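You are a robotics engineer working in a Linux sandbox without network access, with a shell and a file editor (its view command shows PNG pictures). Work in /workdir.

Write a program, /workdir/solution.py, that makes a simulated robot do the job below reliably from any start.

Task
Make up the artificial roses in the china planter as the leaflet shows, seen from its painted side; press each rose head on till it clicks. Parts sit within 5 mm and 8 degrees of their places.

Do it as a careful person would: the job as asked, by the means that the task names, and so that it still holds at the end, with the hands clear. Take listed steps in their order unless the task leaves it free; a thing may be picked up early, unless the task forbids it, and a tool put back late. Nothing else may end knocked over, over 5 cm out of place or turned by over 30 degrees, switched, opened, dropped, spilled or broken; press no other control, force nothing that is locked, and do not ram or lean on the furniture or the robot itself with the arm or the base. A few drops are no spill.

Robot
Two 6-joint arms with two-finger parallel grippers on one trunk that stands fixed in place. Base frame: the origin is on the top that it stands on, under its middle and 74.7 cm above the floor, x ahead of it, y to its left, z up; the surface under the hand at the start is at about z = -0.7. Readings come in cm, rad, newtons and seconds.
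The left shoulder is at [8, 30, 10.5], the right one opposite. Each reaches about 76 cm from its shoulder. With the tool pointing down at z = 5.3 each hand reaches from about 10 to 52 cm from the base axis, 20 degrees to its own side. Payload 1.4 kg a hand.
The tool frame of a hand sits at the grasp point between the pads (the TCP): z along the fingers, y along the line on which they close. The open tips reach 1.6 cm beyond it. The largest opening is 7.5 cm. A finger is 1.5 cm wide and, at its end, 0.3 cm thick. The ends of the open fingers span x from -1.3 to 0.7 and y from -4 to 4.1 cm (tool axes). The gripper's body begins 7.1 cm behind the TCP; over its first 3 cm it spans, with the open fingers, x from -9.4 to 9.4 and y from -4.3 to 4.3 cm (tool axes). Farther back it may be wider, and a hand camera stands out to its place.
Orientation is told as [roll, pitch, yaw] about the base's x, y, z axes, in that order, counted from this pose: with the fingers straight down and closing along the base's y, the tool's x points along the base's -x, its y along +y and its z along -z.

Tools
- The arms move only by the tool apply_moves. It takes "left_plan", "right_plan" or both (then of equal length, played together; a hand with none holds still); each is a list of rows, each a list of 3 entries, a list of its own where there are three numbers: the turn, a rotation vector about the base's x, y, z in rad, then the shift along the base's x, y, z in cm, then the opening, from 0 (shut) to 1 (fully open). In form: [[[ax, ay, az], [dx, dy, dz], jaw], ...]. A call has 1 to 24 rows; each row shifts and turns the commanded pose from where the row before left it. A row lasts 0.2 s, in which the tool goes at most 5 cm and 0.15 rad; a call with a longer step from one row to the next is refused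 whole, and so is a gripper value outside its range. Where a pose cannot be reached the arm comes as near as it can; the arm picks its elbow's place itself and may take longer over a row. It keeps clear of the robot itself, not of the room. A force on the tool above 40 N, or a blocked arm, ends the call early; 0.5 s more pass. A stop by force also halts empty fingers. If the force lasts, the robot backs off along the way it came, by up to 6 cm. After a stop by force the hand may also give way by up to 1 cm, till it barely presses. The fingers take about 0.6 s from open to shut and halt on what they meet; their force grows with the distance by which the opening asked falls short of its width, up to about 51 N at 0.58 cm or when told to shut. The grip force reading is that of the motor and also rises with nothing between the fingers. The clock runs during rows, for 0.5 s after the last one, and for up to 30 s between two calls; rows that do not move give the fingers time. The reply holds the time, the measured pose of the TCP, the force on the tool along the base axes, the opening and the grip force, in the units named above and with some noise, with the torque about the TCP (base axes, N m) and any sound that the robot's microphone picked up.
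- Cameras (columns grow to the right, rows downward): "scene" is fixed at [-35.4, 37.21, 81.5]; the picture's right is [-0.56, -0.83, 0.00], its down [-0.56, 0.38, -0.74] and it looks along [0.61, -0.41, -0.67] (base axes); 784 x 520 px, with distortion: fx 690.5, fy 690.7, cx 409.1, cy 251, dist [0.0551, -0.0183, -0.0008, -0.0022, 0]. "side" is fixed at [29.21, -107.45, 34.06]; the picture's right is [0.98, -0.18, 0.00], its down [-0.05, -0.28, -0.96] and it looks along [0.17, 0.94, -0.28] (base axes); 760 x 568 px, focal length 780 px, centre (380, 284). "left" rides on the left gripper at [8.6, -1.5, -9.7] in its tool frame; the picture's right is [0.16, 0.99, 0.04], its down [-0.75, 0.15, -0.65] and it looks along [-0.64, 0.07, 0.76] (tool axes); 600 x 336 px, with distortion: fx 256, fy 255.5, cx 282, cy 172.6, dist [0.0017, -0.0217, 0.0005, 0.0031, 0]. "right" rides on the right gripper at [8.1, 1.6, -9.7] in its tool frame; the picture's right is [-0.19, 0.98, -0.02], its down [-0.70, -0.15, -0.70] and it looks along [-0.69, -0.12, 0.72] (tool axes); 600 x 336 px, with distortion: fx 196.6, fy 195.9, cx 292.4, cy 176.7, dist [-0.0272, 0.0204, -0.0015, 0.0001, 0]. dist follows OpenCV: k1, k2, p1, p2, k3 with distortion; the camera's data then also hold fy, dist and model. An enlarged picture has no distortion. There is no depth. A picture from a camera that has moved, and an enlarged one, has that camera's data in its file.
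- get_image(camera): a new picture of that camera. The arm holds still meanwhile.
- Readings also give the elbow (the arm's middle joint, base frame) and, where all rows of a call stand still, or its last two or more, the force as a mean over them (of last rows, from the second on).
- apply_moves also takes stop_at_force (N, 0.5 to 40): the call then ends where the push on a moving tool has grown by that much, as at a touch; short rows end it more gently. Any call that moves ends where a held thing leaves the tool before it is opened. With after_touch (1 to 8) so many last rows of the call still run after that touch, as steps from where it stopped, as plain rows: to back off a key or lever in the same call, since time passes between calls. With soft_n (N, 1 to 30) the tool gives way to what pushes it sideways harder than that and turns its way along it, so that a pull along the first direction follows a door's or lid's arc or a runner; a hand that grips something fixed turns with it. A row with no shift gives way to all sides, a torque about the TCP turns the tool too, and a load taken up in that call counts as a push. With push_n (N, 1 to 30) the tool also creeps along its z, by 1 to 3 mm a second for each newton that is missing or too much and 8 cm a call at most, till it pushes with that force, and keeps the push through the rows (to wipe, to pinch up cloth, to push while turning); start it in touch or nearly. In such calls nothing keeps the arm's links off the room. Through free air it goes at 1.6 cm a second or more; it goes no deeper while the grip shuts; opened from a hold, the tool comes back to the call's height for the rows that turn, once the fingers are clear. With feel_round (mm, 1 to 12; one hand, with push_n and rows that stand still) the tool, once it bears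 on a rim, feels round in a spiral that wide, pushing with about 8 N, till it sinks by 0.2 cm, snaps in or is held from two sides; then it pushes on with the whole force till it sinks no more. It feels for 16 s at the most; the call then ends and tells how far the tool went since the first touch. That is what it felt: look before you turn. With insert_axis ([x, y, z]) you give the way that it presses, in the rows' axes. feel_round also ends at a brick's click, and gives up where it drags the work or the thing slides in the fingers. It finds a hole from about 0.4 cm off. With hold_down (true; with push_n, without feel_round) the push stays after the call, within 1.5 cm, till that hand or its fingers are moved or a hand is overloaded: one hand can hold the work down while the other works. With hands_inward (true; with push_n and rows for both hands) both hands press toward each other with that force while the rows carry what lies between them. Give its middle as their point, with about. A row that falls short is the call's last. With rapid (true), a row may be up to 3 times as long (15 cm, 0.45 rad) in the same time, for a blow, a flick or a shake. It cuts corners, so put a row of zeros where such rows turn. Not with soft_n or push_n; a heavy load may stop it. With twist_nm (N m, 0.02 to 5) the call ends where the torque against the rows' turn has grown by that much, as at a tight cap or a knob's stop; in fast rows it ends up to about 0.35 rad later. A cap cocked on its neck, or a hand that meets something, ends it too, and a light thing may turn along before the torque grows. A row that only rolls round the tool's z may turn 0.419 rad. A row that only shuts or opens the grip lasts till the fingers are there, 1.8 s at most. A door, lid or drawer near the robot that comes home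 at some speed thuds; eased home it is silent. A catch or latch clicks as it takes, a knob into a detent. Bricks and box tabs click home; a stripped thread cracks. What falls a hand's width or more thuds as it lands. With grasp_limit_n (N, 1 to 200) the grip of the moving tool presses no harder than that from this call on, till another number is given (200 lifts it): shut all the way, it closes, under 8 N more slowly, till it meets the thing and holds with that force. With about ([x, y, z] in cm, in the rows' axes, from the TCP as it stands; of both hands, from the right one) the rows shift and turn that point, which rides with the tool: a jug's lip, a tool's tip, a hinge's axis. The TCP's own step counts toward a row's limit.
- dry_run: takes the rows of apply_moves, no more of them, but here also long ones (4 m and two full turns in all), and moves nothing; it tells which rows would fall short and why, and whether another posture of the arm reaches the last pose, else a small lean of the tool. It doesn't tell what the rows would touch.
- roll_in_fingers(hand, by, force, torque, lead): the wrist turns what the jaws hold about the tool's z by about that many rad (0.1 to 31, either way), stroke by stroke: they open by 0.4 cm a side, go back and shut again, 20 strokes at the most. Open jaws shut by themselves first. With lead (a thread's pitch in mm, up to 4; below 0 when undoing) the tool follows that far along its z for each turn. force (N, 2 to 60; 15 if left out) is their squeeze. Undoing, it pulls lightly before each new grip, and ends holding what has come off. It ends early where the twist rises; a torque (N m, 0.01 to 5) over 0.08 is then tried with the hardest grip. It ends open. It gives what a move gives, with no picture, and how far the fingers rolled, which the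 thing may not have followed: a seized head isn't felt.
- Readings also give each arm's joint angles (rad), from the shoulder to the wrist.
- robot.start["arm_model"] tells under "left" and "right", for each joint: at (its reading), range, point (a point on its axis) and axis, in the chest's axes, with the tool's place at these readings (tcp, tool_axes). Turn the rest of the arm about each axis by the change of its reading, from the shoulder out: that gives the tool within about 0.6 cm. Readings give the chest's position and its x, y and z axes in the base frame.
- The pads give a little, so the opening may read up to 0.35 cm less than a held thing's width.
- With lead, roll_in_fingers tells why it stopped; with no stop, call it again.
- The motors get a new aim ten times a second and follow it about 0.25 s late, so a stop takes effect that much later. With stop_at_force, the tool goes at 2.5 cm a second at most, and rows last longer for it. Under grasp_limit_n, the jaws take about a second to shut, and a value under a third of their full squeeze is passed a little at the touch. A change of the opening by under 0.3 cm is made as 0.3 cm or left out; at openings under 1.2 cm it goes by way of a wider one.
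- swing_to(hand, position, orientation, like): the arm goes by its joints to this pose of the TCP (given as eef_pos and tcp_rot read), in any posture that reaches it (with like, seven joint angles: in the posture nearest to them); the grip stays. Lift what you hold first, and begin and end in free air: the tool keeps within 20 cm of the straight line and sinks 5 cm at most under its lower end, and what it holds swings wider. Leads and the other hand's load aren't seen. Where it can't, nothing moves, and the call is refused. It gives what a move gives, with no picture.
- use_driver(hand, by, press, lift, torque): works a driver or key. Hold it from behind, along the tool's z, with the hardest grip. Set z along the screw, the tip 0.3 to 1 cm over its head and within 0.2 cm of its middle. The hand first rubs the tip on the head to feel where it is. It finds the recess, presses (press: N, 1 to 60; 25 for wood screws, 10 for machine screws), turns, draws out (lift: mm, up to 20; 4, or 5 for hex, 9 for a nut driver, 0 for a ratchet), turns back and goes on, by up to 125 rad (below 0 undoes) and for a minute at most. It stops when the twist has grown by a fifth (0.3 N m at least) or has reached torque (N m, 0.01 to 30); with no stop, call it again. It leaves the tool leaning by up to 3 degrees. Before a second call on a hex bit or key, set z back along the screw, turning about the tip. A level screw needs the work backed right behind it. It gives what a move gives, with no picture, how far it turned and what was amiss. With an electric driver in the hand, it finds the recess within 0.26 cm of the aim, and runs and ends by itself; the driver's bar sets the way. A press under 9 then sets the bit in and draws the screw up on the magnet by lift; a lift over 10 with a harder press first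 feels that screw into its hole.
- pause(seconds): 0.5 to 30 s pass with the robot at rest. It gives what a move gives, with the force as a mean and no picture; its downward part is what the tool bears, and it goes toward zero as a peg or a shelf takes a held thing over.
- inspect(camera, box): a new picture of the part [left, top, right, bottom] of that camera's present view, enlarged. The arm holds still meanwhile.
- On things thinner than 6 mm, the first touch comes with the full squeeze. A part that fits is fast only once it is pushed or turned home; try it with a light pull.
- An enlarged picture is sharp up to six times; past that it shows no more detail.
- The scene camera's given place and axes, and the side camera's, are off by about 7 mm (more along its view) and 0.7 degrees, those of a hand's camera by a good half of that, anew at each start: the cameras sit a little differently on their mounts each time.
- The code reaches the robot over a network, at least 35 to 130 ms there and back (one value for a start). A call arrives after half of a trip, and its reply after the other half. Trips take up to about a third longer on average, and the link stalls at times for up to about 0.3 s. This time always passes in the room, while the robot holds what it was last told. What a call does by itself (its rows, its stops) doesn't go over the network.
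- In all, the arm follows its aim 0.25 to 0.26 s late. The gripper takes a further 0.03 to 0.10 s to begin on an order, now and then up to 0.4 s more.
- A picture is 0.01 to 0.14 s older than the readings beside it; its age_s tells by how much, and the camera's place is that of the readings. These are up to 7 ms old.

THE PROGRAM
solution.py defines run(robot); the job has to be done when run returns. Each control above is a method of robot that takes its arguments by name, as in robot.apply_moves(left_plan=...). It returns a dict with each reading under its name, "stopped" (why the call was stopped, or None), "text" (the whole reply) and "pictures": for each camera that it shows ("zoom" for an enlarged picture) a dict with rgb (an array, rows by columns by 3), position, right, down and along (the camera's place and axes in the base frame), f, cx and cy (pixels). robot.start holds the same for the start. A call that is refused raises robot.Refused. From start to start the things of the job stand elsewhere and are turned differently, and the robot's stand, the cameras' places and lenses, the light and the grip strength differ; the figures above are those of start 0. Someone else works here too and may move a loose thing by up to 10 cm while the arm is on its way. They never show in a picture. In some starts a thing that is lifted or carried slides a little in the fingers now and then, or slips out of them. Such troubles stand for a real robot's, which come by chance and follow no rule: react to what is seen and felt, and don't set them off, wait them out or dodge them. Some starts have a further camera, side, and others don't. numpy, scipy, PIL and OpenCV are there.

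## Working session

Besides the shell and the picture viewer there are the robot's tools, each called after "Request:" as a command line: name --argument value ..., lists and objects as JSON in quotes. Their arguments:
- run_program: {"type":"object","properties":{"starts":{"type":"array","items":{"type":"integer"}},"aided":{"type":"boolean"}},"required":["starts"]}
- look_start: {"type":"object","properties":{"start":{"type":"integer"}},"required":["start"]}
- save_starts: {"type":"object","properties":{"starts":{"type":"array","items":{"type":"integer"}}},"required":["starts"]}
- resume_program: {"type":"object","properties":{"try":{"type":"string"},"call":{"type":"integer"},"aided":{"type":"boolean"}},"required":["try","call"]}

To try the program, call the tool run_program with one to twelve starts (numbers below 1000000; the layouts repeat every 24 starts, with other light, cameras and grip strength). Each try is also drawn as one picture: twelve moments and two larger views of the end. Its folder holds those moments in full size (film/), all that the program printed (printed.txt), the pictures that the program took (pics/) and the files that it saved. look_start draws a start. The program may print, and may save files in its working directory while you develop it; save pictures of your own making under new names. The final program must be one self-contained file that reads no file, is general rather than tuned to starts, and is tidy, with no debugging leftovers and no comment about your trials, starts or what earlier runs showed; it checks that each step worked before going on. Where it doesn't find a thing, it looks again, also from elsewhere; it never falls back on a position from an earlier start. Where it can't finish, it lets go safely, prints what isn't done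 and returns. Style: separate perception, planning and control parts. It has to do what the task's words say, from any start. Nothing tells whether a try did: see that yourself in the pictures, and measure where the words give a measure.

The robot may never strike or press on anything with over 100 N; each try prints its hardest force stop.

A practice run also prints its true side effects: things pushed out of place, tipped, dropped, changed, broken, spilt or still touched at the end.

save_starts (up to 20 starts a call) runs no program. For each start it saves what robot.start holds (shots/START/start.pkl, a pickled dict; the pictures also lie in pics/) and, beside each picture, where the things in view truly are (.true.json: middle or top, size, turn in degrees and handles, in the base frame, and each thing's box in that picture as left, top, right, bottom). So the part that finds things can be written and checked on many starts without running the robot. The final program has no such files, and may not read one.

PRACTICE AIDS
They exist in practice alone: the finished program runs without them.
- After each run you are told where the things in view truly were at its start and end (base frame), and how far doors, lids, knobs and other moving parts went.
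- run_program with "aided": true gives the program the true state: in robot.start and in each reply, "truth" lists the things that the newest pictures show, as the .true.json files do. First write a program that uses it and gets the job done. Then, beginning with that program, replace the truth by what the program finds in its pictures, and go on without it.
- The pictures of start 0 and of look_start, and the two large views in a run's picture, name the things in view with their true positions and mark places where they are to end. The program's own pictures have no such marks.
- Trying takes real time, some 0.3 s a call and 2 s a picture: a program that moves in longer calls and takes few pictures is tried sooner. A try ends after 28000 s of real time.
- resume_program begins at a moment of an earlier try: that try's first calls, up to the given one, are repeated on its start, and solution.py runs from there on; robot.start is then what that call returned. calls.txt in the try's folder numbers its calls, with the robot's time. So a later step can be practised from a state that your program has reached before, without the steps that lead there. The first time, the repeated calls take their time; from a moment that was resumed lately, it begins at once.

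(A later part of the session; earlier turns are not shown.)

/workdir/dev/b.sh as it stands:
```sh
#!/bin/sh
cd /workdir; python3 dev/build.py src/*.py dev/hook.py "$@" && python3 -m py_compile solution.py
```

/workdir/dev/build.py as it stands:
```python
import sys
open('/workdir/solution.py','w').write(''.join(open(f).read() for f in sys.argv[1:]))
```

```bash
cd /workdir && cat src/32_fit.py
```

```text
# ---- Fitting the parts' shapes to pictures ----

def doubt(shift, height=None, tilt=0.0, turn=0.0, scale=0.0):
    """How far a part may be from where it is believed to be: turns about x, y, z, shifts, and scale."""
    return np.array([tilt, tilt, turn, shift, shift, shift if height is None else height, scale]) + 1e-4


def displace(part, change, pivot):
    part.pose = turned(part.pose, rot_exp(change[:3]), pivot)
    part.pose = shifted(part.pose, change[3:6] + change[6] * (part.foot - pivot))
    part.scale *= 1 + change[6]


def near_sight(wedges, eye, part, margin):
    """Those wedges that may stand between the eye and a part."""
    line = np.linspace(part.middle, eye, 30)
    reach = length(part.extent() - part.middle).max() + margin + 1.5
    return [planes for planes in wedges if (line @ planes[:, :3].T - planes[:, 3]).max(1).min() < reach]


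class Patch:
    """The piece of one view that shows one part, with its edges and colours worked out."""

    def __init__(self, view, part, palette, wedges):
        self.view, self.part, self.wedges = view, part, wedges
        self.detail = view.pixels_per_cm(part.middle)
        level = blur(np.log(view.rgb.astype(np.float32) + 14), 1.1)
        self.slope = [cv2.Sobel(level, cv2.CV_32F, *order, scale=0.125) for order in ((1, 0), (0, 1))]
        xx, yy, xy = ((self.slope[i] * self.slope[j]).sum(2) for i, j in ((0, 0), (1, 1), (0, 1)))
        strongest = cv2.dilate(xx + yy, np.ones((5, 5), np.uint8)) + 0.022 ** 2
        masks = [palette.mask(view, colour) for colour in part.shape.clouds]
        self.maps = np.dstack([(xx - yy) / strongest, 2 * xy / strongest, masks[0], masks[-1]])

    def edges(self):
        """The part's edge points that this view should show, their normals in the picture, and their spacing."""
        part, view = self.part, self.view
        points, tangents = part.shape.edges(part.local(view.eye))
        points, ahead = part.at(points), part.at(points + 0.01 * tangents)
        shown = view.shows(points, 3, self.wedges + part.wedges())
        along = unit(view.project(ahead[shown]) - view.project(points[shown]))
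        return points[shown], along[:, ::-1] * [1, -1], length(tangents[shown])

    def outline(self, corners, width):
        """Pairs of points just inside and just outside the outline of one of the part's pieces."""
        view, corners = self.view, self.part.at(corners)
        loop = corners[cv2.convexHull(np.float32(view.project(corners)), returnPoints=False)[:, 0]]
        loop = np.vstack([loop, loop[0]])
        steps = np.diff(loop, axis=0)
        along = np.r_[0, np.cumsum(length(steps))]
        marks = np.linspace(0, along[-1], 2 + int(along[-1] / max(1.5 * self.part.shape.spacing, 0.06 * min(along[-1], 15))))[:-1]
        side = np.clip(np.searchsorted(along, marks, "right") - 1, 0, len(steps) - 1)
        points = loop[side] + unit(steps)[side] * (marks - along[side])[:, None]
        out = width * unit(np.cross(steps[side], points - view.eye))
        free = np.isinf(first_hit(view.eye, unit(points + out - view.eye), None, self.part.wedges()))
        free &= view.shows(points, 0, self.wedges) & view.shows(points + out, 0, self.wedges)
        return (points - 0.6 * out)[free], (points + 0.6 * out)[free]

    def clouds(self):
        clouds = [self.part.at(cloud) for cloud in self.part.shape.clouds.values()]
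        return [cloud[self.view.shows(cloud, 0, self.wedges + self.part.wedges())] for cloud in clouds]

    def probes(self, width):
        """Points and their weights on the maps; a part that is where it is thought to be scores high."""
        points, normals, _ = self.edges()
        twice, gain = 2 * bearing(normals), math.hypot(1, width * self.detail) / (len(points) + 12)
        probes = [np.c_[points, gain * np.cos(twice), gain * np.sin(twice), np.zeros((len(points), 2))]]
        colours, regions = list(self.part.shape.clouds), [(cloud, k, 0.3) for k, cloud in enumerate(self.clouds())]
        for colour, corners in self.part.shape.pieces:
            inside, outside = self.outline(corners, width + 0.12)
            regions += [(inside, colours.index(colour), 1.0), (outside, colours.index(colour), -1.0)]
        total = 10 + sum(len(points) * max(weight, 0) for points, _, weight in regions)
        for points, channel, weight in regions:
            probes.append(np.c_[points, np.tile(np.eye(4)[2 + channel] * 2 * weight / total, (len(points), 1))])
        probes = np.float32(np.vstack(probes))
        return probes[:, :3], probes[:, 3:]

    def cover(self):
        """How much of the part should show here, and how much of that has its colour."""
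        cloud = self.clouds()[-1]
        if not len(cloud):
            return 0.0, 0.0
        cloud = cloud + 0.2 * (self.part.middle - cloud) * (self.part.kind == "rose")
        count = len(list(self.part.shape.clouds.values())[-1]) / 2
        return len(cloud) / count, sample(self.maps[..., 3], self.view.project(cloud)[None]).sum() / count

    def edge_strength(self, pixels, normals, offsets):
        """How sharply the colour changes across the model's edges, at some offsets from them."""
        places = pixels[:, None] + offsets[:, None] * normals[:, None]
        dx, dy = (sample(slope, places) for slope in self.slope)
        nx, ny = normals.T[:, :, None, None]
        return np.maximum(length(dx * nx + dy * ny) - 1.5 * length(dy * nx - dx * ny), 0)

    def match(self, shift, window):
        """Finds the part's edges in the picture, all moved alike by up to window cm from shift pixels.

        Gives the model's points, their normals, where each was found, how well, and its likely error.
        """
        points, normals, spacing = self.edges()
        if len(points) < 5:
            return np.zeros((0, 3)), np.zeros((0, 2)), np.zeros((0, 2)), np.zeros(0), np.zeros(0)
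        pixels = self.view.project(points) + shift
        slack, window = np.maximum((0.03 + 0.08 * spacing) * self.detail, 1.2), window * self.detail
        half = int(1.5 * window + 3 * slack.max()) + 2
        offsets = np.arange(-half, half + 1)
        strength = self.edge_strength(pixels, normals, offsets)
        peaks = (strength >= ndimage.maximum_filter1d(strength, 3)) * strength ** 2 / (strength ** 2 + 0.018 ** 2)
        smooth = ndimage.gaussian_filter1d(peaks, 0.7 * slack.min())
        moves = grid(*[np.linspace(-window, window, 2 * int(window) + 3)] * 2)
        rows = np.arange(len(points))
        votes = smooth[rows, np.rint(moves @ normals.T).astype(int) + half].sum(1)
        expected = normals @ moves[np.argmax(votes * np.exp(-0.25 * (length(moves) / window) ** 2))]
        worth = peaks * np.exp(-0.5 * ((offsets - expected[:, None]) / (1.5 * slack[:, None])) ** 2)
        best = (worth * strength ** 0.3)[:, 1:-1].argmax(1) + 1
        found = offsets[best] + peak_offset(*(strength[rows, best + step] for step in (-1, 0, 1)))
        noise = 0.02 + 0.06 * spacing + 0.4 / self.detail
        return points, normals, pixels + found[:, None] * normals, worth[rows, best], noise


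def patches(part, views, palette, wedges, margin, detail):
    cuts = [view.cut(part.extent(), margin + 2.2, detail) for view in views]
    return [cut and Patch(cut, part, palette, near_sight(wedges, cut.eye, part, margin)) for cut in cuts]


def search_pose(part, seen, spread, pivot=None):
    """Moves a part, within spread, to where the patches bear it out best. Gives the score."""
    pivot = part.middle if pivot is None else pivot
    size = length(part.extent() - pivot).max()
    reach = max(spread[3:6].max(), 0.7 * size * spread[:3].max())
    total, root, score = np.zeros(7), np.diag(spread), 0.0
    for stage, width in enumerate([w for w in (0.7, 0.35, 0.2) if w < 0.6 * reach] + [0.12, 0.1]):
        tests = [(patch.view, blur(patch.maps, width * patch.detail), *patch.probes(width)) for patch in seen]
        mean = np.zeros(7)
        for count in (300 if stage else 1200, 250, 200):
            tries = mean + RANDOM.normal(size=(count, 7)) @ root.T
            turns = rot_exp(tries[:, :3]) * (1 + tries[:, 6, None, None])
            scores = -0.012 * (((total + tries) / spread) ** 2).sum(1)
            for view, maps, points, weights in tests:
                if len(points):
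                    moved = apply(pose(turns, pivot + tries[:, 3:6]), points - pivot)
                    scores += sample(maps, view.project(moved)).reshape(count, -1) @ weights.ravel() / len(tests)
            best = tries[np.argsort(-scores)[:20]]
            mean, score = np.average(best, 0, np.linspace(1, 0, 20) ** 2), scores.max()
            root = np.linalg.cholesky(1.3 * np.cov(best.T) + np.diag(0.04 * spread) ** 2)
        displace(part, mean, pivot)
        total, pivot = total + mean, pivot + mean[3:6]
    return score


def search_guesses(part, seen, guesses, spread, wider, pivot=None):
    """Moves a part to the best pose near any of the guesses. Gives the score.

    The first guess is the most likely. It is also tried narrowly, since a like thing beside it may draw the search off.
    """
    results, scale = [], part.scale
    trials = [(guesses[0], 0.4 * spread, 0.0), (guesses[0], spread, 0.0), *((guess, wider, 0.05) for guess in guesses[1:])]
    for guess, reach, handicap in trials:
        part.pose, part.scale = guess, scale
        score = search_pose(part, seen, reach, pivot)
        results.append((score - handicap, part.pose, part.scale))
    score, part.pose, part.scale = max(results, key=lambda result: result[0])
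    return score


def search_drift(seen, drift):
    """The shift across the line of sight, of about drift cm at most, that best lays parts on one view's patches."""
    moves = grid(*[np.linspace(-2.5 * drift, 2.5 * drift, 3 + 2 * int(30 * drift))] * 2)
    scores = -0.03 * (length(moves) / drift) ** 2
    for patch in filter(None, seen):
        points, weights = patch.probes(0.1)
        if len(points):
            pixels = patch.view.project(points + (moves @ patch.view.camera[:3, :2].T)[:, None])
            scores += sample(blur(patch.maps, 0.08 * patch.detail), pixels).reshape(len(moves), -1) @ weights.ravel()
    return moves[scores.argmax()]


def fit_edges(parts, seen, spreads, drifts=0.15, pivot=None):
    """Fits parts to their edges. seen holds each part's patches; each view may be off as a whole by its drift.

    Gives the share of each part's edges that was found in each view.
    """
    count = len(seen[0])
    drifts = np.full(count, drifts)
    pivots = [part.middle if pivot is None else pivot for part in parts]
    prior = np.r_[np.concatenate(spreads), np.repeat(drifts, 2)] ** -2.0
    first = 7 * len(parts)
    total = np.concatenate([np.zeros(first), *map(search_drift, zip(*seen), drifts)])
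    for window in (0.3, 0.15, 0.07, 0.03):
        rows, misses, weights, noise, owners = [], [], [], [], []
        for (i, j), patch in np.ndenumerate(np.array(seen, object)):
            if patch is None:
                continue
            view, drift = patch.view, slice(first + 2 * j, first + 2 * j + 2)
            detail = view.pixels_per_cm(pivots[0])
            points, normals, found, worth, errors = patch.match(total[drift] * detail, window)
            local = apply(inverse(view.camera), points)
            pull = np.c_[normals, -(normals * local[:, :2]).sum(1) / local[:, 2]] * view.f / local[:, 2:]
            pull, lever = pull @ view.camera[:3, :3].T / detail, points - pivots[i]
            rows.append(np.zeros((len(points), len(prior))))
            rows[-1][:, 7 * i:7 * i + 7] = np.c_[np.cross(lever, pull), pull, (lever * pull).sum(1)]
            rows[-1][:, drift] = normals
            misses.append((((found - view.project(points)) / detail - total[drift]) * normals).sum(1))
            weights.append(worth)
            noise.extend(errors)
            owners += [i * count + j] * len(points)
        if not owners:
            return np.zeros((len(parts), count))
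        rows, misses, weights, noise = np.vstack(rows), np.concatenate(misses), np.concatenate(weights), np.array(noise)
        step = np.zeros(len(prior))
        for tolerance in (8, 3, 1.5, 1, 1):
            trust = weights / (1 + ((misses - rows @ step) / (tolerance * noise)) ** 2) / (1.5 * noise) ** 2
            normal = rows.T * trust @ rows + np.diag(prior)
            step = np.linalg.solve(normal, rows.T * trust @ misses - prior * total)
        for i, part in enumerate(parts):
            displace(part, step[7 * i:7 * i + 7], pivots[i])
            pivots[i] = pivots[i] + step[7 * i + 3:7 * i + 6]
        total += step
    agree = (weights > 0.25) & (np.abs(misses - rows @ step) < 1.5 * noise)
    found, sought = (np.bincount(owners, values, len(parts) * count) for values in (agree, None))
    return (found / (sought + 3)).reshape(len(parts), count)


def place_part(part, views, palette, wedges, spread, guesses=None):
    """Fits a part to views, from the best of some guesses at its pose. Gives the share of it that is borne out."""
    coarse, fine, by_chance = (8, 16, 0.16) if part.kind in ("planter", "block") else (12, 35, 0.08)
    seen = [patch for patch in patches(part, views, palette, wedges, 2 * spread[3], coarse) if patch]
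    wider = spread if part.kind == "planter" else np.maximum(spread, doubt(0, 0, 0.2, 0.2))
    score = search_guesses(part, seen, [part.pose] if guesses is None else guesses, spread, wider)
    seen = patches(part, views, palette, wedges, 0.3, fine)
    if part.kind == "rose" or not seen:
        note("  place", part.name, score, colour_share(seen), part.foot, part.axis)
        return max(colour_share(seen), score - 0.15)
    support = fit_edges([part], [seen], [np.minimum(spread, doubt(0.3, 0.3, 0.06, 0.06, 0.02))])[0]
    note("  place", part.name, score, support, colour_share(seen), part.foot, part.axis)
    return min(colour_share(seen), max(support) - by_chance)


def colour_share(seen):
    """How much of a part has its colour, in the worst of the patches that should show it."""
    covers = [patch.cover() for patch in seen if patch]
    most = max([shown for shown, _ in covers], default=0.0)
    return min([found / shown for shown, found in covers if shown > max(0.4 * most, 0.05)], default=0.0)


def is_lying(part, floor):
    return bool(part.middle[2] < floor + 3.6)


def toppled(block):
    """The pose into which a block drops from standing on an edge."""
    corners, faces = block.extent(), np.vstack([block.pose[:3, :3].T, -block.pose[:3, :3].T])
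    return turned(block.pose, rot_between(faces[faces[:, 2].argmax()], UP), corners[np.argsort(corners[:, 2])[:2]].mean(0))


def slid_poses(part):
    """The part's pose; for a long box also those in which it looks much the same, pushed along its length."""
    slides = sorted(1.2 * np.arange(-8, 9), key=abs) if part.kind in ("planter", "block") else [0.0]
    return list(shifted(part.pose, np.outer(slides, part.pose[:3, 0])))


def resting_poses(part, floor):
    """The part's pose, and then the other ways in which it might rest there."""
    poses = slid_poses(part)
    if not is_lying(part, floor):
        turns = {"block": np.outer((-0.17, 0.17), part.pose[:3, 1]), "leaf": np.outer(np.arange(0.4, 3, 0.4), part.axis)}
        return poses + [turned(part.pose, rot_exp(turn), part.middle) for turn in turns.get(part.kind, ())]
    if part.kind == "stem":
        return [part.pose, part.pose, turned(part.pose, rot_z(math.pi), part.middle)]
    for rest in REST_POSES[part.kind]:
        R = rot_z(bearing(part.pose[:3, 0])) @ rest
        if angle_between(R[:, 2], part.axis) > 0.3:
            foot = part.middle - R[:, 2] * part.scale * part.shape.bulk[0]
            poses.append(pose(R, np.r_[foot[:2], floor - part.scale * (part.shape.corners @ R[2]).min()]))
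    return poses
```

```bash
cd /workdir && dev/b.sh && cp -r src /tmp/src_059 && wc -l solution.py && cat dev/sum.py
```

```text
3147 solution.py
import sys,glob,re,collections
for run in sorted(glob.glob('/workdir/runs/'+sys.argv[1]+'_start*')):
    L=open(run+'/notes.txt').read().split('\n'); c=lambda l:re.match(r'\[\d+\|\d+\|(\d+)',l)[1]
    T=collections.OrderedDict()
    for l in L:
        m=re.search(r'(TROUBLE |skipped |!! apply_moves )(.*)',l)
        if m and 'None snap' not in l: T.setdefault(m[2].replace('the ','').replace('None ','')[:60],[]).append(c(l))
    miss=collections.Counter(); kind=''
    for l in L:
        m=re.search(r'\] take (?:\w+ )?(stem|leaf|rose|block)',l)
        if m: kind=m[1]; miss['takes']+=1
        if 'MISS' in l: miss[kind]+=1
    print(run.split('_')[-1],dict(miss),L[-2][:40]); [print('    ',k,','.join(v[:6])) for k,v in T.items()]
```

Request:
run_program --starts '[233,234,235,236,237,238,239,240,241,242,243,244]'

```text
start 233: the program ran to its end; ended at 1512 s after 1002 calls; force stops 0; side effects: none; picture: runs/059_start233/film.png
truly, at the start (base frame, cm): china planter middle [45.3, -18.5, 2.8], turned -99.0 degrees; stem block middle [23.4, -16.0, 3.1], turned 115.0 degrees; short flower stem middle [45.6, 16.0, 6.7], turned -96.0 degrees; medium flower stem middle [44.2, 2.5, 8.5], turned -96.0 degrees; leaf pair middle [60.7, 11.2, 0.7], turned 3.0 degrees; long flower stem middle [45.8, 20.5, 10.4], turned -96.0 degrees; leaf pair middle [39.7, 29.3, 0.7], turned 111.0 degrees; medium flower stem middle [45.1, 11.5, 8.5], turned -96.0 degrees; leaf pair middle [29.6, 3.7, 1.8], turned -89.0 degrees; short flower stem middle [44.6, 7.0, 6.7], turned -96.0 degrees; blue rose head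 middle [13.3, -51.4, 1.6], turned 108.0 degrees; pink rose head middle [33.3, -45.2, 2.7], turned 116.0 degrees; white rose head middle [19.0, -35.9, 1.6], turned -111.0 degrees; yellow rose head middle [29.4, -33.2, 1.6], turned 29.0 degrees; red rose head middle [33.6, -60.1, 2.7], turned -65.0 degrees; rose planter leaflet middle [62.7, -20.7, 13.3], turned -95.0 degrees
truly, at the end (base frame, cm): china planter middle [45.4, -18.5, 2.8], turned -99.0 degrees; stem block middle [45.5, -18.6, 4.1], turned 81.0 degrees; short flower stem middle [47.1, -7.9, 7.1], turned -144.0 degrees; medium flower stem middle [46.3, -13.3, 9.0], turned -114.0 degrees; leaf pair middle [44.6, -23.9, 12.1], turned -99.0 degrees; long flower stem middle [45.4, -18.6, 10.8], turned -162.0 degrees; leaf pair middle [45.4, -18.6, 15.8], turned -99.0 degrees; medium flower stem middle [44.6, -23.9, 9.0], turned -128.0 degrees; leaf pair middle [46.3, -13.4, 12.1], turned -97.0 degrees; short flower stem middle [43.9, -29.2, 7.1], turned -113.0 degrees; blue rose head middle [47.1, -7.9, 14.3], turned -115.0 degrees; pink rose head middle [46.3, -13.3, 17.9], turned 159.0 degrees; white rose head middle [45.4, -18.6, 21.6], turned 0.0 degrees; yellow rose head middle [44.6, -23.9, 17.9], turned 93.0 degrees; red rose head middle [43.9, -29.2, 14.3], turned -11.0 degrees

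start 234: the program ran to its end; ended at 1257 s after 830 calls; force stops 0; side effects: none; picture: runs/059_start234/film.png
truly, at the start (base frame, cm): china planter middle [38.9, 1.3, 2.3], turned 97.0 degrees; stem block middle [14.9, -5.1, 2.5], turned 90.0 degrees; short flower stem middle [39.4, 34.3, 6.1], turned -85.0 degrees; medium flower stem middle [40.6, 21.0, 7.9], turned -85.0 degrees; leaf pair middle [45.6, 30.5, 0.2], turned 172.0 degrees; long flower stem middle [38.8, 38.8, 9.7], turned -85.0 degrees; leaf pair middle [21.9, 38.1, 0.2], turned -167.0 degrees; medium flower stem middle [39.8, 29.9, 7.9], turned -85.0 degrees; leaf pair middle [17.2, 19.9, 0.2], turned 49.0 degrees; short flower stem middle [40.2, 25.4, 6.1], turned -85.0 degrees; yellow rose head middle [52.0, -13.2, 1.1], turned -85.0 degrees; white rose head middle [27.8, 3.8, 1.1], turned -17.0 degrees; blue rose head middle [52.0, -46.2, 1.1], turned -144.0 degrees; red rose head middle [27.3, -9.9, 1.1], turned -64.0 degrees; pink rose head middle [16.8, -45.5, 1.1], turned 11.0 degrees; rose planter leaflet middle [64.8, 1.7, 11.8], turned -88.0 degrees
truly, at the end (base frame, cm): china planter middle [38.9, 1.3, 2.3], turned 97.0 degrees; stem block middle [38.8, 1.3, 3.6], turned 97.0 degrees; short flower stem middle [37.6, 11.9, 6.5], turned -115.0 degrees; medium flower stem middle [39.5, -4.1, 8.4], turned -112.0 degrees; leaf pair middle [38.2, 6.6, 11.5], turned 97.0 degrees; long flower stem middle [38.9, 1.3, 10.2], turned -130.0 degrees; leaf pair middle [39.4, -4.1, 11.5], turned -83.0 degrees; medium flower stem middle [38.3, 6.5, 8.4], turned -159.0 degrees; leaf pair middle [38.9, 1.3, 15.1], turned -85.0 degrees; short flower stem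 middle [40.1, -9.2, 6.5], turned -90.0 degrees; yellow rose head middle [40.1, -9.2, 13.6], turned -51.0 degrees; white rose head middle [39.5, -4.1, 17.2], turned 37.0 degrees; blue rose head middle [38.9, 1.3, 20.9], turned -50.0 degrees; red rose head middle [38.3, 6.6, 17.2], turned -58.0 degrees; pink rose head middle [37.6, 11.9, 13.6], turned 167.0 degrees

start 235: the program ran to its end; ended at 1395 s after 884 calls; force stops 0; side effects: none; picture: runs/059_start235/film.png
truly, at the start (base frame, cm): china planter middle [41.3, 12.8, 2.0], turned -88.0 degrees; stem block middle [9.6, -2.3, 2.2], turned 76.0 degrees; short flower stem middle [47.8, 43.9, 5.4], turned -97.0 degrees; medium flower stem middle [46.8, 35.9, 7.1], turned -97.0 degrees; leaf pair middle [28.1, 50.7, 0.1], turned -31.0 degrees; long flower stem middle [48.8, 47.3, 8.7], turned -113.0 degrees; leaf pair middle [23.9, 36.8, 0.1], turned -14.0 degrees; medium flower stem middle [47.3, 39.9, 7.1], turned -97.0 degrees; leaf pair middle [29.3, 25.1, 0.1], turned 158.0 degrees; short flower stem middle [46.3, 31.9, 5.4], turned -97.0 degrees; blue rose head middle [25.5, -39.0, 0.9], turned -14.0 degrees; pink rose head middle [45.1, -10.6, 0.9], turned -76.0 degrees; white rose head middle [54.7, -12.3, 0.9], turned 167.0 degrees; yellow rose head middle [46.9, -29.4, 0.9], turned -45.0 degrees; red rose head middle [37.8, -19.3, 1.8], turned -62.0 degrees
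truly, at the end (base frame, cm): china planter middle [41.3, 12.8, 2.0], turned -88.0 degrees; stem block middle [41.3, 12.7, 3.1], turned 92.0 degrees; short flower stem middle [41.0, 22.3, 5.8], turned -147.0 degrees; medium flower stem middle [41.4, 7.9, 7.4], turned -87.0 degrees; leaf pair middle [41.0, 17.4, 10.3], turned -89.0 degrees; long flower stem middle [41.3, 12.7, 9.1], turned -176.0 degrees; leaf pair middle [41.4, 8.0, 10.3], turned -88.0 degrees; medium flower stem middle [41.1, 17.5, 7.4], turned -118.0 degrees; leaf pair middle [41.3, 12.7, 13.5], turned 92.0 degrees; short flower stem middle [41.6, 3.2, 5.8], turned -176.0 degrees; blue rose head middle [41.0, 22.3, 12.2], turned -16.0 degrees; pink rose head middle [41.1, 17.5, 15.5], turned -73.0 degrees; white rose head middle [41.3, 12.7, 18.7], turned 170.0 degrees; yellow rose head middle [41.4, 7.9, 15.5], turned 16.0 degrees; red rose head middle [41.6, 3.2, 12.2], turned -30.0 degrees

start 236: the program ran to its end; ended at 1358 s after 914 calls; force stops 0; side effects: none; picture: runs/059_start236/film.png
truly, at the start (base frame, cm): china planter middle [41.4, -19.7, 2.0], turned 82.0 degrees; stem block middle [28.7, -23.6, 2.2], turned -81.0 degrees; short flower stem middle [39.4, 12.8, 5.6], turned -81.0 degrees; medium flower stem middle [41.5, 0.4, 7.2], turned -81.0 degrees; leaf pair middle [16.7, -9.4, 0.0], turned -172.0 degrees; long flower stem middle [38.4, 16.9, 8.9], turned -81.0 degrees; leaf pair middle [15.6, 12.4, 0.0], turned 92.0 degrees; medium flower stem middle [40.1, 8.7, 7.2], turned -81.0 degrees; leaf pair middle [33.4, 7.9, 0.0], turned -138.0 degrees; short flower stem middle [40.8, 4.5, 5.6], turned -81.0 degrees; blue rose head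 middle [54.2, -42.1, 0.8], turned 20.0 degrees; pink rose head middle [65.3, -53.6, 0.8], turned -19.0 degrees; white rose head middle [21.9, -39.0, 0.8], turned 116.0 degrees; yellow rose head middle [37.7, -42.4, 1.8], turned -156.0 degrees; red rose head middle [40.4, -59.5, 1.8], turned -169.0 degrees
truly, at the end (base frame, cm): china planter middle [41.4, -19.7, 2.0], turned 82.0 degrees; stem block middle [41.4, -19.6, 3.2], turned -98.0 degrees; short flower stem middle [42.8, -9.7, 6.0], turned -127.0 degrees; medium flower stem middle [40.7, -24.5, 7.6], turned -127.0 degrees; leaf pair middle [40.6, -24.6, 10.6], turned 80.0 degrees; long flower stem middle [41.3, -19.5, 9.3], turned -128.0 degrees; leaf pair middle [41.3, -19.5, 13.9], turned 80.0 degrees; medium flower stem middle [42.1, -14.6, 7.6], turned -100.0 degrees; leaf pair middle [42.1, -14.6, 10.6], turned 79.0 degrees; short flower stem middle [39.9, -29.5, 6.0], turned -129.0 degrees; blue rose head middle [39.9, -29.5, 12.6], turned 69.0 degrees; pink rose head middle [40.7, -24.5, 16.0], turned 61.0 degrees; white rose head middle [41.3, -19.4, 19.3], turned -132.0 degrees; yellow rose head middle [42.1, -14.6, 16.0], turned -109.0 degrees; red rose head middle [42.8, -9.7, 12.6], turned -85.0 degrees

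start 237: the program ran to its end; ended at 1246 s after 849 calls; force stops 0; side effects: none; picture: runs/059_start237/film.png
truly, at the start (base frame, cm): china planter middle [37.1, -8.6, 2.5], turned -99.0 degrees; stem block middle [20.7, -16.9, 2.7], turned -100.0 degrees; short flower stem middle [47.7, 26.5, 6.2], turned -97.0 degrees; medium flower stem middle [46.2, 13.5, 8.0], turned -97.0 degrees; leaf pair middle [46.0, 39.7, 0.4], turned -106.0 degrees; long flower stem middle [47.9, 30.9, 9.8], turned -97.0 degrees; leaf pair middle [58.2, 21.7, 0.4], turned 69.0 degrees; medium flower stem middle [47.2, 22.0, 8.0], turned -97.0 degrees; leaf pair middle [17.6, 23.6, 0.4], turned -5.0 degrees; short flower stem middle [46.7, 17.8, 6.2], turned -97.0 degrees; blue rose head middle [21.3, -36.5, 1.3], turned 91.0 degrees; pink rose head middle [38.5, -55.2, 1.3], turned -3.0 degrees; red rose head middle [13.1, -48.8, 1.3], turned -105.0 degrees; white rose head middle [44.9, -28.6, 1.2], turned -13.0 degrees; yellow rose head middle [47.6, -17.9, 1.3], turned 51.0 degrees; rose planter leaflet middle [64.2, -13.8, 12.3], turned -92.0 degrees
truly, at the end (base frame, cm): china planter middle [37.1, -8.6, 2.5], turned -99.0 degrees; stem block middle [37.2, -8.5, 3.7], turned -99.0 degrees; short flower stem middle [38.8, 1.7, 6.7], turned -130.0 degrees; medium flower stem middle [38.0, -3.4, 8.4], turned 172.0 degrees; leaf pair middle [38.1, -3.3, 11.5], turned -99.0 degrees; long flower stem middle [37.3, -8.6, 10.2], turned -144.0 degrees; leaf pair middle [37.3, -8.6, 15.0], turned 81.0 degrees; medium flower stem middle [36.5, -13.7, 8.4], turned -106.0 degrees; leaf pair middle [36.5, -13.7, 11.5], turned -99.0 degrees;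 short flower stem middle [35.5, -18.7, 6.7], turned -114.0 degrees; blue rose head middle [38.8, 1.7, 13.6], turned -132.0 degrees; pink rose head middle [38.0, -3.4, 17.1], turned 109.0 degrees; red rose head middle [37.3, -8.6, 20.7], turned 42.0 degrees; white rose head middle [36.5, -13.7, 17.1], turned 10.0 degrees; yellow rose head middle [35.5, -18.7, 13.6], turned 13.0 degrees

start 238: the program ran to its end; ended at 1433 s after 889 calls; force stops 0; side effects: none; picture: runs/059_start238/film.png
truly, at the start (base frame, cm): china planter middle [44.0, -17.6, 2.1], turned -69.0 degrees; stem block middle [28.8, -24.6, 2.3], turned -84.0 degrees; short flower stem middle [40.2, 1.3, 5.8], turned -76.0 degrees; medium flower stem middle [37.0, 13.6, 7.5], turned -76.0 degrees; leaf pair middle [10.6, -13.0, 0.1], turned -54.0 degrees; long flower stem middle [35.7, 17.7, 9.2], turned -76.0 degrees; leaf pair middle [41.4, 25.2, 0.1], turned 45.0 degrees; medium flower stem middle [38.1, 9.5, 7.5], turned -76.0 degrees; leaf pair middle [15.9, -1.5, 0.1], turned 114.0 degrees; short flower stem middle [39.2, 5.4, 5.8], turned -76.0 degrees; blue rose head middle [59.4, -41.0, 1.0], turned 12.0 degrees; pink rose head middle [67.8, -42.0, 1.0], turned 151.0 degrees; red rose head middle [49.9, -53.3, 2.0], turned -169.0 degrees; white rose head middle [38.8, -38.8, 1.0], turned -143.0 degrees; yellow rose head middle [27.7, -43.4, 1.0], turned -104.0 degrees
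truly, at the end (base frame, cm): china planter middle [44.0, -17.6, 2.1], turned -69.0 degrees; stem block middle [44.1, -17.6, 3.3], turned 111.0 degrees; short flower stem middle [47.6, -27.2, 6.2], turned -95.0 degrees; medium flower stem middle [42.4, -12.9, 7.9], turned -64.0 degrees; leaf pair middle [45.9, -22.3, 10.9], turned -70.0 degrees; long flower stem middle [44.2, -17.6, 9.6], turned -99.0 degrees; leaf pair middle [44.2, -17.5, 14.3], turned -70.0 degrees; medium flower stem middle [45.8, -22.3, 7.9], turned -114.0 degrees; leaf pair middle [42.4, -12.9, 10.9], turned 111.0 degrees; short flower stem middle [40.6, -8.2, 6.2], turned -84.0 degrees; blue rose head middle [40.6, -8.2, 12.9], turned -8.0 degrees; pink rose head middle [42.4, -12.9, 16.4], turned 149.0 degrees; red rose head middle [44.2, -17.6, 19.8], turned -133.0 degrees; white rose head middle [45.8, -22.3, 16.4], turned 177.0 degrees; yellow rose head middle [47.6, -27.2, 12.9], turned -39.0 degrees

start 239: the program ran to its end; ended at 1534 s after 1109 calls; force stops 0; side effects: none; picture: runs/059_start239/film.png
truly, at the start (base frame, cm): china planter middle [34.9, 5.3, 2.1], turned -98.0 degrees; stem block middle [15.1, 13.8, 2.3], turned 89.0 degrees; short flower stem middle [40.2, 39.3, 5.5], turned -87.0 degrees; medium flower stem middle [40.9, 27.5, 7.1], turned -87.0 degrees; leaf pair middle [25.3, 45.1, 0.3], turned 35.0 degrees; long flower stem middle [39.7, 43.2, 8.7], turned -87.0 degrees; leaf pair middle [23.7, 28.1, 0.3], turned -175.0 degrees; medium flower stem middle [40.4, 35.4, 7.1], turned -87.0 degrees; leaf pair middle [45.2, -1.1, 0.2], turned -168.0 degrees; short flower stem middle [40.7, 31.4, 5.5], turned -87.0 degrees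; blue rose head middle [26.6, -32.0, 1.0], turned 179.0 degrees; pink rose head middle [25.9, 6.3, 1.0], turned 74.0 degrees; red rose head middle [42.3, -24.9, 1.9], turned 42.0 degrees; white rose head middle [23.0, -12.5, 1.0], turned -62.0 degrees; yellow rose head middle [39.5, -41.2, 1.0], turned -97.0 degrees; rose planter leaflet middle [63.4, 17.3, 12.7], turned -84.0 degrees
truly, at the end (base frame, cm): china planter middle [34.9, 5.3, 2.1], turned -98.0 degrees; stem block middle [35.0, 5.4, 3.2], turned 82.0 degrees; short flower stem middle [33.7, -3.9, 5.8], turned 172.0 degrees; medium flower stem middle [35.6, 10.0, 7.4], turned -173.0 degrees; leaf pair middle [34.3, 0.8, 10.2], turned -99.0 degrees; long flower stem middle [34.9, 5.4, 9.0], turned -143.0 degrees; leaf pair middle [34.9, 5.5, 13.4], turned -98.0 degrees; medium flower stem middle [34.4, 0.8, 7.4], turned -84.0 degrees; leaf pair middle [35.6, 10.0, 10.2], turned -94.0 degrees; short flower stem middle [36.3, 14.6, 5.8], turned -128.0 degrees; blue rose head middle [36.3, 14.6, 12.1], turned -86.0 degrees; pink rose head middle [35.6, 10.0, 15.3], turned -70.0 degrees; red rose head middle [34.9, 5.5, 18.5], turned 109.0 degrees; white rose head middle [34.4, 0.8, 15.3], turned -68.0 degrees; yellow rose head middle [33.7, -3.9, 12.1], turned -1.0 degrees

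start 240: the program ran to its end; ended at 1466 s after 961 calls; force stops 0; side effects: none; picture: runs/059_start240/film.png
truly, at the start (base frame, cm): china planter middle [39.2, -20.8, 2.2], turned -81.0 degrees; stem block middle [23.0, -24.7, 2.4], turned -71.0 degrees; short flower stem middle [40.9, 13.1, 5.7], turned -80.0 degrees; medium flower stem middle [42.4, 5.0, 7.4], turned -80.0 degrees; leaf pair middle [50.2, 3.3, 0.2], turned -171.0 degrees; long flower stem middle [39.2, 21.3, 9.1], turned -80.0 degrees; leaf pair middle [14.9, 14.4, 0.2], turned 76.0 degrees; medium flower stem middle [40.2, 17.2, 7.4], turned -80.0 degrees; leaf pair middle [24.5, 30.1, 0.2], turned -115.0 degrees; short flower stem middle [41.6, 9.1, 5.7], turned -80.0 degrees; yellow rose head middle [50.1, -20.1, 1.0], turned 112.0 degrees; white rose head middle [63.2, -41.9, 1.0], turned 136.0 degrees; blue rose head middle [34.6, -36.6, 1.0], turned 9.0 degrees; red rose head middle [56.5, -33.3, 1.0], turned 170.0 degrees; pink rose head middle [31.6, -48.1, 1.0], turned -133.0 degrees; rose planter leaflet middle [67.7, -8.5, 13.1], turned -79.0 degrees
truly, at the end (base frame, cm): china planter middle [39.2, -20.8, 2.2], turned -81.0 degrees; stem block middle [39.2, -20.8, 3.4], turned 100.0 degrees; short flower stem middle [37.6, -11.1, 6.1], turned -142.0 degrees; medium flower stem middle [40.1, -25.7, 7.8], turned -97.0 degrees; leaf pair middle [38.4, -15.9, 10.7], turned 101.0 degrees; long flower stem middle [39.2, -20.7, 9.5], turned -96.0 degrees; leaf pair middle [40.1, -25.7, 10.7], turned -80.0 degrees; medium flower stem middle [38.5, -15.9, 7.8], turned -97.0 degrees; leaf pair middle [39.2, -20.7, 14.1], turned 99.0 degrees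; short flower stem middle [40.9, -30.6, 6.1], turned -98.0 degrees; yellow rose head middle [37.6, -11.1, 12.7], turned 109.0 degrees; white rose head middle [38.5, -15.9, 16.1], turned -141.0 degrees; blue rose head middle [39.2, -20.7, 19.4], turned 7.0 degrees; red rose head middle [40.1, -25.7, 16.1], turned -166.0 degrees; pink rose head middle [40.9, -30.6, 12.7], turned -151.0 degrees

start 241: the program ran to its end; ended at 1823 s after 1113 calls; force stops 0; side effects: none; picture: runs/059_start241/film.png
truly, at the start (base frame, cm): china planter middle [40.8, -10.1, 2.9], turned 99.0 degrees; stem block middle [22.2, -16.3, 3.1], turned -89.0 degrees; short flower stem middle [45.5, 20.7, 6.6], turned -92.0 degrees; medium flower stem middle [45.1, 7.9, 8.3], turned -92.0 degrees; leaf pair middle [28.5, 31.4, 0.9], turned 156.0 degrees; long flower stem middle [45.3, 25.0, 10.0], turned -92.0 degrees; leaf pair middle [24.2, 0.5, 0.9], turned 91.0 degrees; medium flower stem middle [45.3, 16.5, 8.3], turned -92.0 degrees; leaf pair middle [12.5, 0.8, 0.9], turned -179.0 degrees; short flower stem middle [45.2, 12.2, 6.6], turned -92.0 degrees; yellow rose head middle [12.1, -42.8, 1.7], turned -178.0 degrees; white rose head middle [36.1, -30.8, 1.7], turned -56.0 degrees; blue rose head middle [18.9, -35.2, 1.7], turned 160.0 degrees; red rose head middle [50.5, -33.0, 1.7], turned 24.0 degrees; pink rose head middle [36.7, -43.0, 2.7], turned -128.0 degrees; rose planter leaflet middle [66.2, -18.4, 13.4], turned -92.0 degrees
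truly, at the end (base frame, cm): china planter middle [40.8, -10.1, 2.9], turned 99.0 degrees; stem block middle [40.8, -10.0, 4.1], turned -81.0 degrees; short flower stem middle [39.1, 0.0, 7.0], turned -141.0 degrees; medium flower stem middle [41.5, -15.0, 8.7], turned -111.0 degrees; leaf pair middle [40.6, -10.0, 15.2], turned 97.0 degrees; long flower stem middle [40.7, -10.0, 10.4], turned -126.0 degrees; leaf pair middle [39.8, -5.0, 11.7], turned 100.0 degrees; medium flower stem middle [39.9, -5.0, 8.7], turned -146.0 degrees; leaf pair middle [41.5, -15.0, 11.7], turned 99.0 degrees; short flower stem middle [42.4, -20.1, 7.0], turned -83.0 degrees; yellow rose head middle [42.4, -20.1, 13.8], turned -154.0 degrees; white rose head middle [41.5, -15.0, 17.2], turned 81.0 degrees; blue rose head middle [40.7, -10.0, 20.7], turned 140.0 degrees; red rose head middle [39.9, -5.0, 17.2], turned 88.0 degrees; pink rose head middle [39.1, 0.0, 13.8], turned -46.0 degrees

start 242: the program ran to its end; ended at 1679 s after 1050 calls; force stops 0; side effects: none; picture: runs/059_start242/film.png
truly, at the start (base frame, cm): china planter middle [36.4, -1.9, 2.6], turned -97.0 degrees; stem block middle [20.1, -16.9, 2.7], turned -118.0 degrees; short flower stem middle [43.2, 9.7, 5.9], turned -90.0 degrees; medium flower stem middle [43.2, 21.5, 7.5], turned -90.0 degrees; leaf pair middle [48.6, 8.9, 0.7], turned -15.0 degrees; long flower stem middle [42.9, 25.4, 9.1], turned -90.0 degrees; leaf pair middle [18.4, 14.2, 0.7], turned -142.0 degrees; medium flower stem middle [43.2, 13.6, 7.5], turned -90.0 degrees; leaf pair middle [26.0, 36.9, 0.7], turned -82.0 degrees; short flower stem middle [43.2, 17.5, 5.9], turned -90.0 degrees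; blue rose head middle [39.5, -49.5, 2.4], turned -38.0 degrees; yellow rose head middle [15.3, -36.6, 1.5], turned -121.0 degrees; white rose head middle [44.7, -28.2, 1.5], turned -9.0 degrees; red rose head middle [34.7, -35.7, 2.4], turned -149.0 degrees; pink rose head middle [46.7, -59.8, 1.5], turned -97.0 degrees; rose planter leaflet middle [64.1, -8.9, 13.6], turned -91.0 degrees
truly, at the end (base frame, cm): china planter middle [36.4, -1.9, 2.6], turned -97.0 degrees; stem block middle [36.4, -1.8, 3.7], turned -97.0 degrees; short flower stem middle [35.2, -11.1, 6.3], turned -83.0 degrees; medium flower stem middle [37.0, 2.8, 7.9], turned -156.0 degrees; leaf pair middle [36.3, -1.8, 13.8], turned 80.0 degrees; long flower stem middle [36.3, -1.8, 9.5], turned -127.0 degrees; leaf pair middle [35.7, -6.3, 10.6], turned 85.0 degrees; medium flower stem middle [35.7, -6.4, 7.9], turned -112.0 degrees; leaf pair middle [37.0, 2.9, 10.6], turned -98.0 degrees; short flower stem middle [37.6, 7.4, 6.3], turned -111.0 degrees; blue rose head middle [37.6, 7.4, 12.5], turned 102.0 degrees; yellow rose head middle [37.0, 2.8, 15.7], turned 160.0 degrees; white rose head middle [36.4, -1.8, 18.9], turned 59.0 degrees; red rose head middle [35.7, -6.4, 15.7], turned -69.0 degrees; pink rose head middle [35.2, -11.1, 12.5], turned 15.0 degrees

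start 243: the program ran to its end; ended at 1218 s after 786 calls; force stops 0; side effects: none; picture: runs/059_start243/film.png
truly, at the start (base frame, cm): china planter middle [40.7, -20.7, 2.5], turned -82.0 degrees; stem block middle [26.8, -23.5, 2.7], turned 82.0 degrees; short flower stem middle [37.9, 15.5, 6.3], turned -77.0 degrees; medium flower stem middle [39.8, 6.7, 8.1], turned -77.0 degrees; leaf pair middle [18.9, -6.4, 0.4], turned -80.0 degrees; long flower stem middle [36.6, 19.8, 9.9], turned -77.0 degrees; leaf pair middle [21.5, 25.2, 0.4], turned -69.0 degrees; medium flower stem middle [40.8, 2.4, 8.1], turned -77.0 degrees; leaf pair middle [49.7, -10.3, 0.4], turned -153.0 degrees; short flower stem middle [38.8, 11.1, 6.3], turned -77.0 degrees; blue rose head middle [48.3, -40.1, 2.3], turned -7.0 degrees; pink rose head middle [23.3, -41.8, 1.2], turned -22.0 degrees; red rose head middle [31.0, -66.0, 1.2], turned 122.0 degrees; yellow rose head middle [65.9, -42.6, 1.2], turned 86.0 degrees; white rose head middle [27.1, -53.4, 1.2], turned 47.0 degrees
truly, at the end (base frame, cm): china planter middle [40.7, -20.7, 2.5], turned -82.0 degrees; stem block middle [40.7, -20.7, 3.7], turned 98.0 degrees; short flower stem middle [39.3, -10.2, 6.7], turned -83.0 degrees; medium flower stem middle [39.9, -15.4, 8.5], turned -95.0 degrees; leaf pair middle [39.9, -15.4, 11.7], turned -83.0 degrees; long flower stem middle [40.6, -20.6, 10.3], turned -127.0 degrees; leaf pair middle [41.5, -25.9, 11.7], turned -83.0 degrees; medium flower stem middle [41.5, -25.9, 8.5], turned -97.0 degrees; leaf pair middle [40.6, -20.6, 15.3], turned -83.0 degrees; short flower stem middle [42.2, -31.3, 6.7], turned -113.0 degrees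; blue rose head middle [39.3, -10.2, 13.8], turned 11.0 degrees; pink rose head middle [39.9, -15.4, 17.4], turned 48.0 degrees; red rose head middle [40.6, -20.6, 21.1], turned -157.0 degrees; yellow rose head middle [41.5, -25.9, 17.4], turned 117.0 degrees; white rose head middle [42.2, -31.3, 13.8], turned 85.0 degrees

start 244: the program ran to its end; ended at 1469 s after 947 calls; force stops 0; side effects: none; picture: runs/059_start244/film.png
truly, at the start (base frame, cm): china planter middle [30.8, 10.6, 2.0], turned -79.0 degrees; stem block middle [21.6, 4.6, 2.2], turned 95.0 degrees; short flower stem middle [31.7, 30.6, 5.5], turned -78.0 degrees; medium flower stem middle [29.1, 42.5, 7.1], turned -78.0 degrees; leaf pair middle [-1.1, 8.7, 0.1], turned -66.0 degrees; long flower stem middle [28.0, 46.4, 8.7], turned -78.0 degrees; leaf pair middle [15.3, 53.8, 0.1], turned 152.0 degrees; medium flower stem middle [30.8, 34.6, 7.1], turned -78.0 degrees; leaf pair middle [21.0, 41.6, 0.1], turned 122.0 degrees; short flower stem middle [30.0, 38.5, 5.5], turned -78.0 degrees; yellow rose head middle [43.1, -2.5, 0.9], turned -171.0 degrees; blue rose head middle [20.9, -34.2, 0.9], turned 159.0 degrees; red rose head middle [40.1, 18.4, 0.9], turned 102.0 degrees; white rose head middle [18.2, -23.1, 0.9], turned -131.0 degrees; pink rose head middle [37.4, -16.2, 1.9], turned -169.0 degrees
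truly, at the end (base frame, cm): china planter middle [30.8, 10.6, 2.0], turned -79.0 degrees; stem block middle [30.7, 10.6, 3.2], turned 101.0 degrees; short flower stem middle [29.0, 20.0, 5.9], turned -111.0 degrees; medium flower stem middle [31.6, 5.9, 7.5], turned -169.0 degrees; leaf pair middle [31.6, 5.9, 10.3], turned 99.0 degrees; long flower stem middle [30.7, 10.6, 9.1], turned -126.0 degrees; leaf pair middle [29.9, 15.3, 10.3], turned 99.0 degrees; medium flower stem middle [29.9, 15.3, 7.5], turned -170.0 degrees; leaf pair middle [30.7, 10.6, 13.6], turned 101.0 degrees; short flower stem middle [32.6, 1.2, 5.9], turned -174.0 degrees; yellow rose head middle [29.0, 20.0, 12.2], turned 125.0 degrees; blue rose head middle [29.9, 15.3, 15.5], turned -56.0 degrees; red rose head middle [30.7, 10.6, 18.8], turned -26.0 degrees; white rose head middle [31.6, 5.9, 15.5], turned -137.0 degrees; pink rose head middle [32.6, 1.2, 12.2], turned -113.0 degrees
```

```bash
cd /workdir && python3 dev/sum.py 059; cat runs/059_start*/printed.txt | grep -v '^\s*$' | sort | uniq -c | head
```

```text
start233 {'takes': 17, 'stem': 2, 'leaf': 2, 'rose': 1} [1438|110|1002] END 316 MB
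     red rose did not click 838
start234 {'takes': 15, 'leaf': 1, 'rose': 2} [1182|99|830] END 306 MB
start235 {'takes': 16, 'leaf': 1, 'rose': 3} [1262|100|884] END 304 MB
start236 {'takes': 16, 'stem': 4, 'leaf': 1} [1262|110|914] END 349 MB
     red rose is not where it was 666
     red rose has turned in fingers 711
start237 {'takes': 15, 'stem': 1, 'leaf': 1, 'rose': 1} [1196|103|849] END 299 MB
start238 {'takes': 18, 'leaf': 1} [1306|110|889] END 300 MB
     fingers did not get to white rose 759
start239 {'takes': 18, 'stem': 1, 'leaf': 8, 'rose': 1} [1420|123|1109] END 347 MB
     leaf has turned in fingers 657,666
start240 {'takes': 19, 'leaf': 1, 'rose': 1} [1314|114|961] END 307 MB
start241 {'takes': 21} [1606|154|1113] END 405 MB
     stopped in row 5 (right hand): held thing left tool; command 244
     block slipped out of fingers 246,297
     stopped in row 9 (right hand): held thing left tool; command 295
     leaf is not where it was 648
     white rose did not click 909,939
start242 {'takes': 20, 'leaf': 1, 'rose': 2} [1518|161|1050] END 276 MB
     stopped in row 15 (right hand): held thing left tool; comman 627
     blue rose slipped out of fingers 629
start243 {'takes': 14} [1193|126|786] END 314 MB
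start244 {'takes': 19, 'stem': 1, 'leaf': 1, 'rose': 4} [1352|115|947] END 311 MB
```

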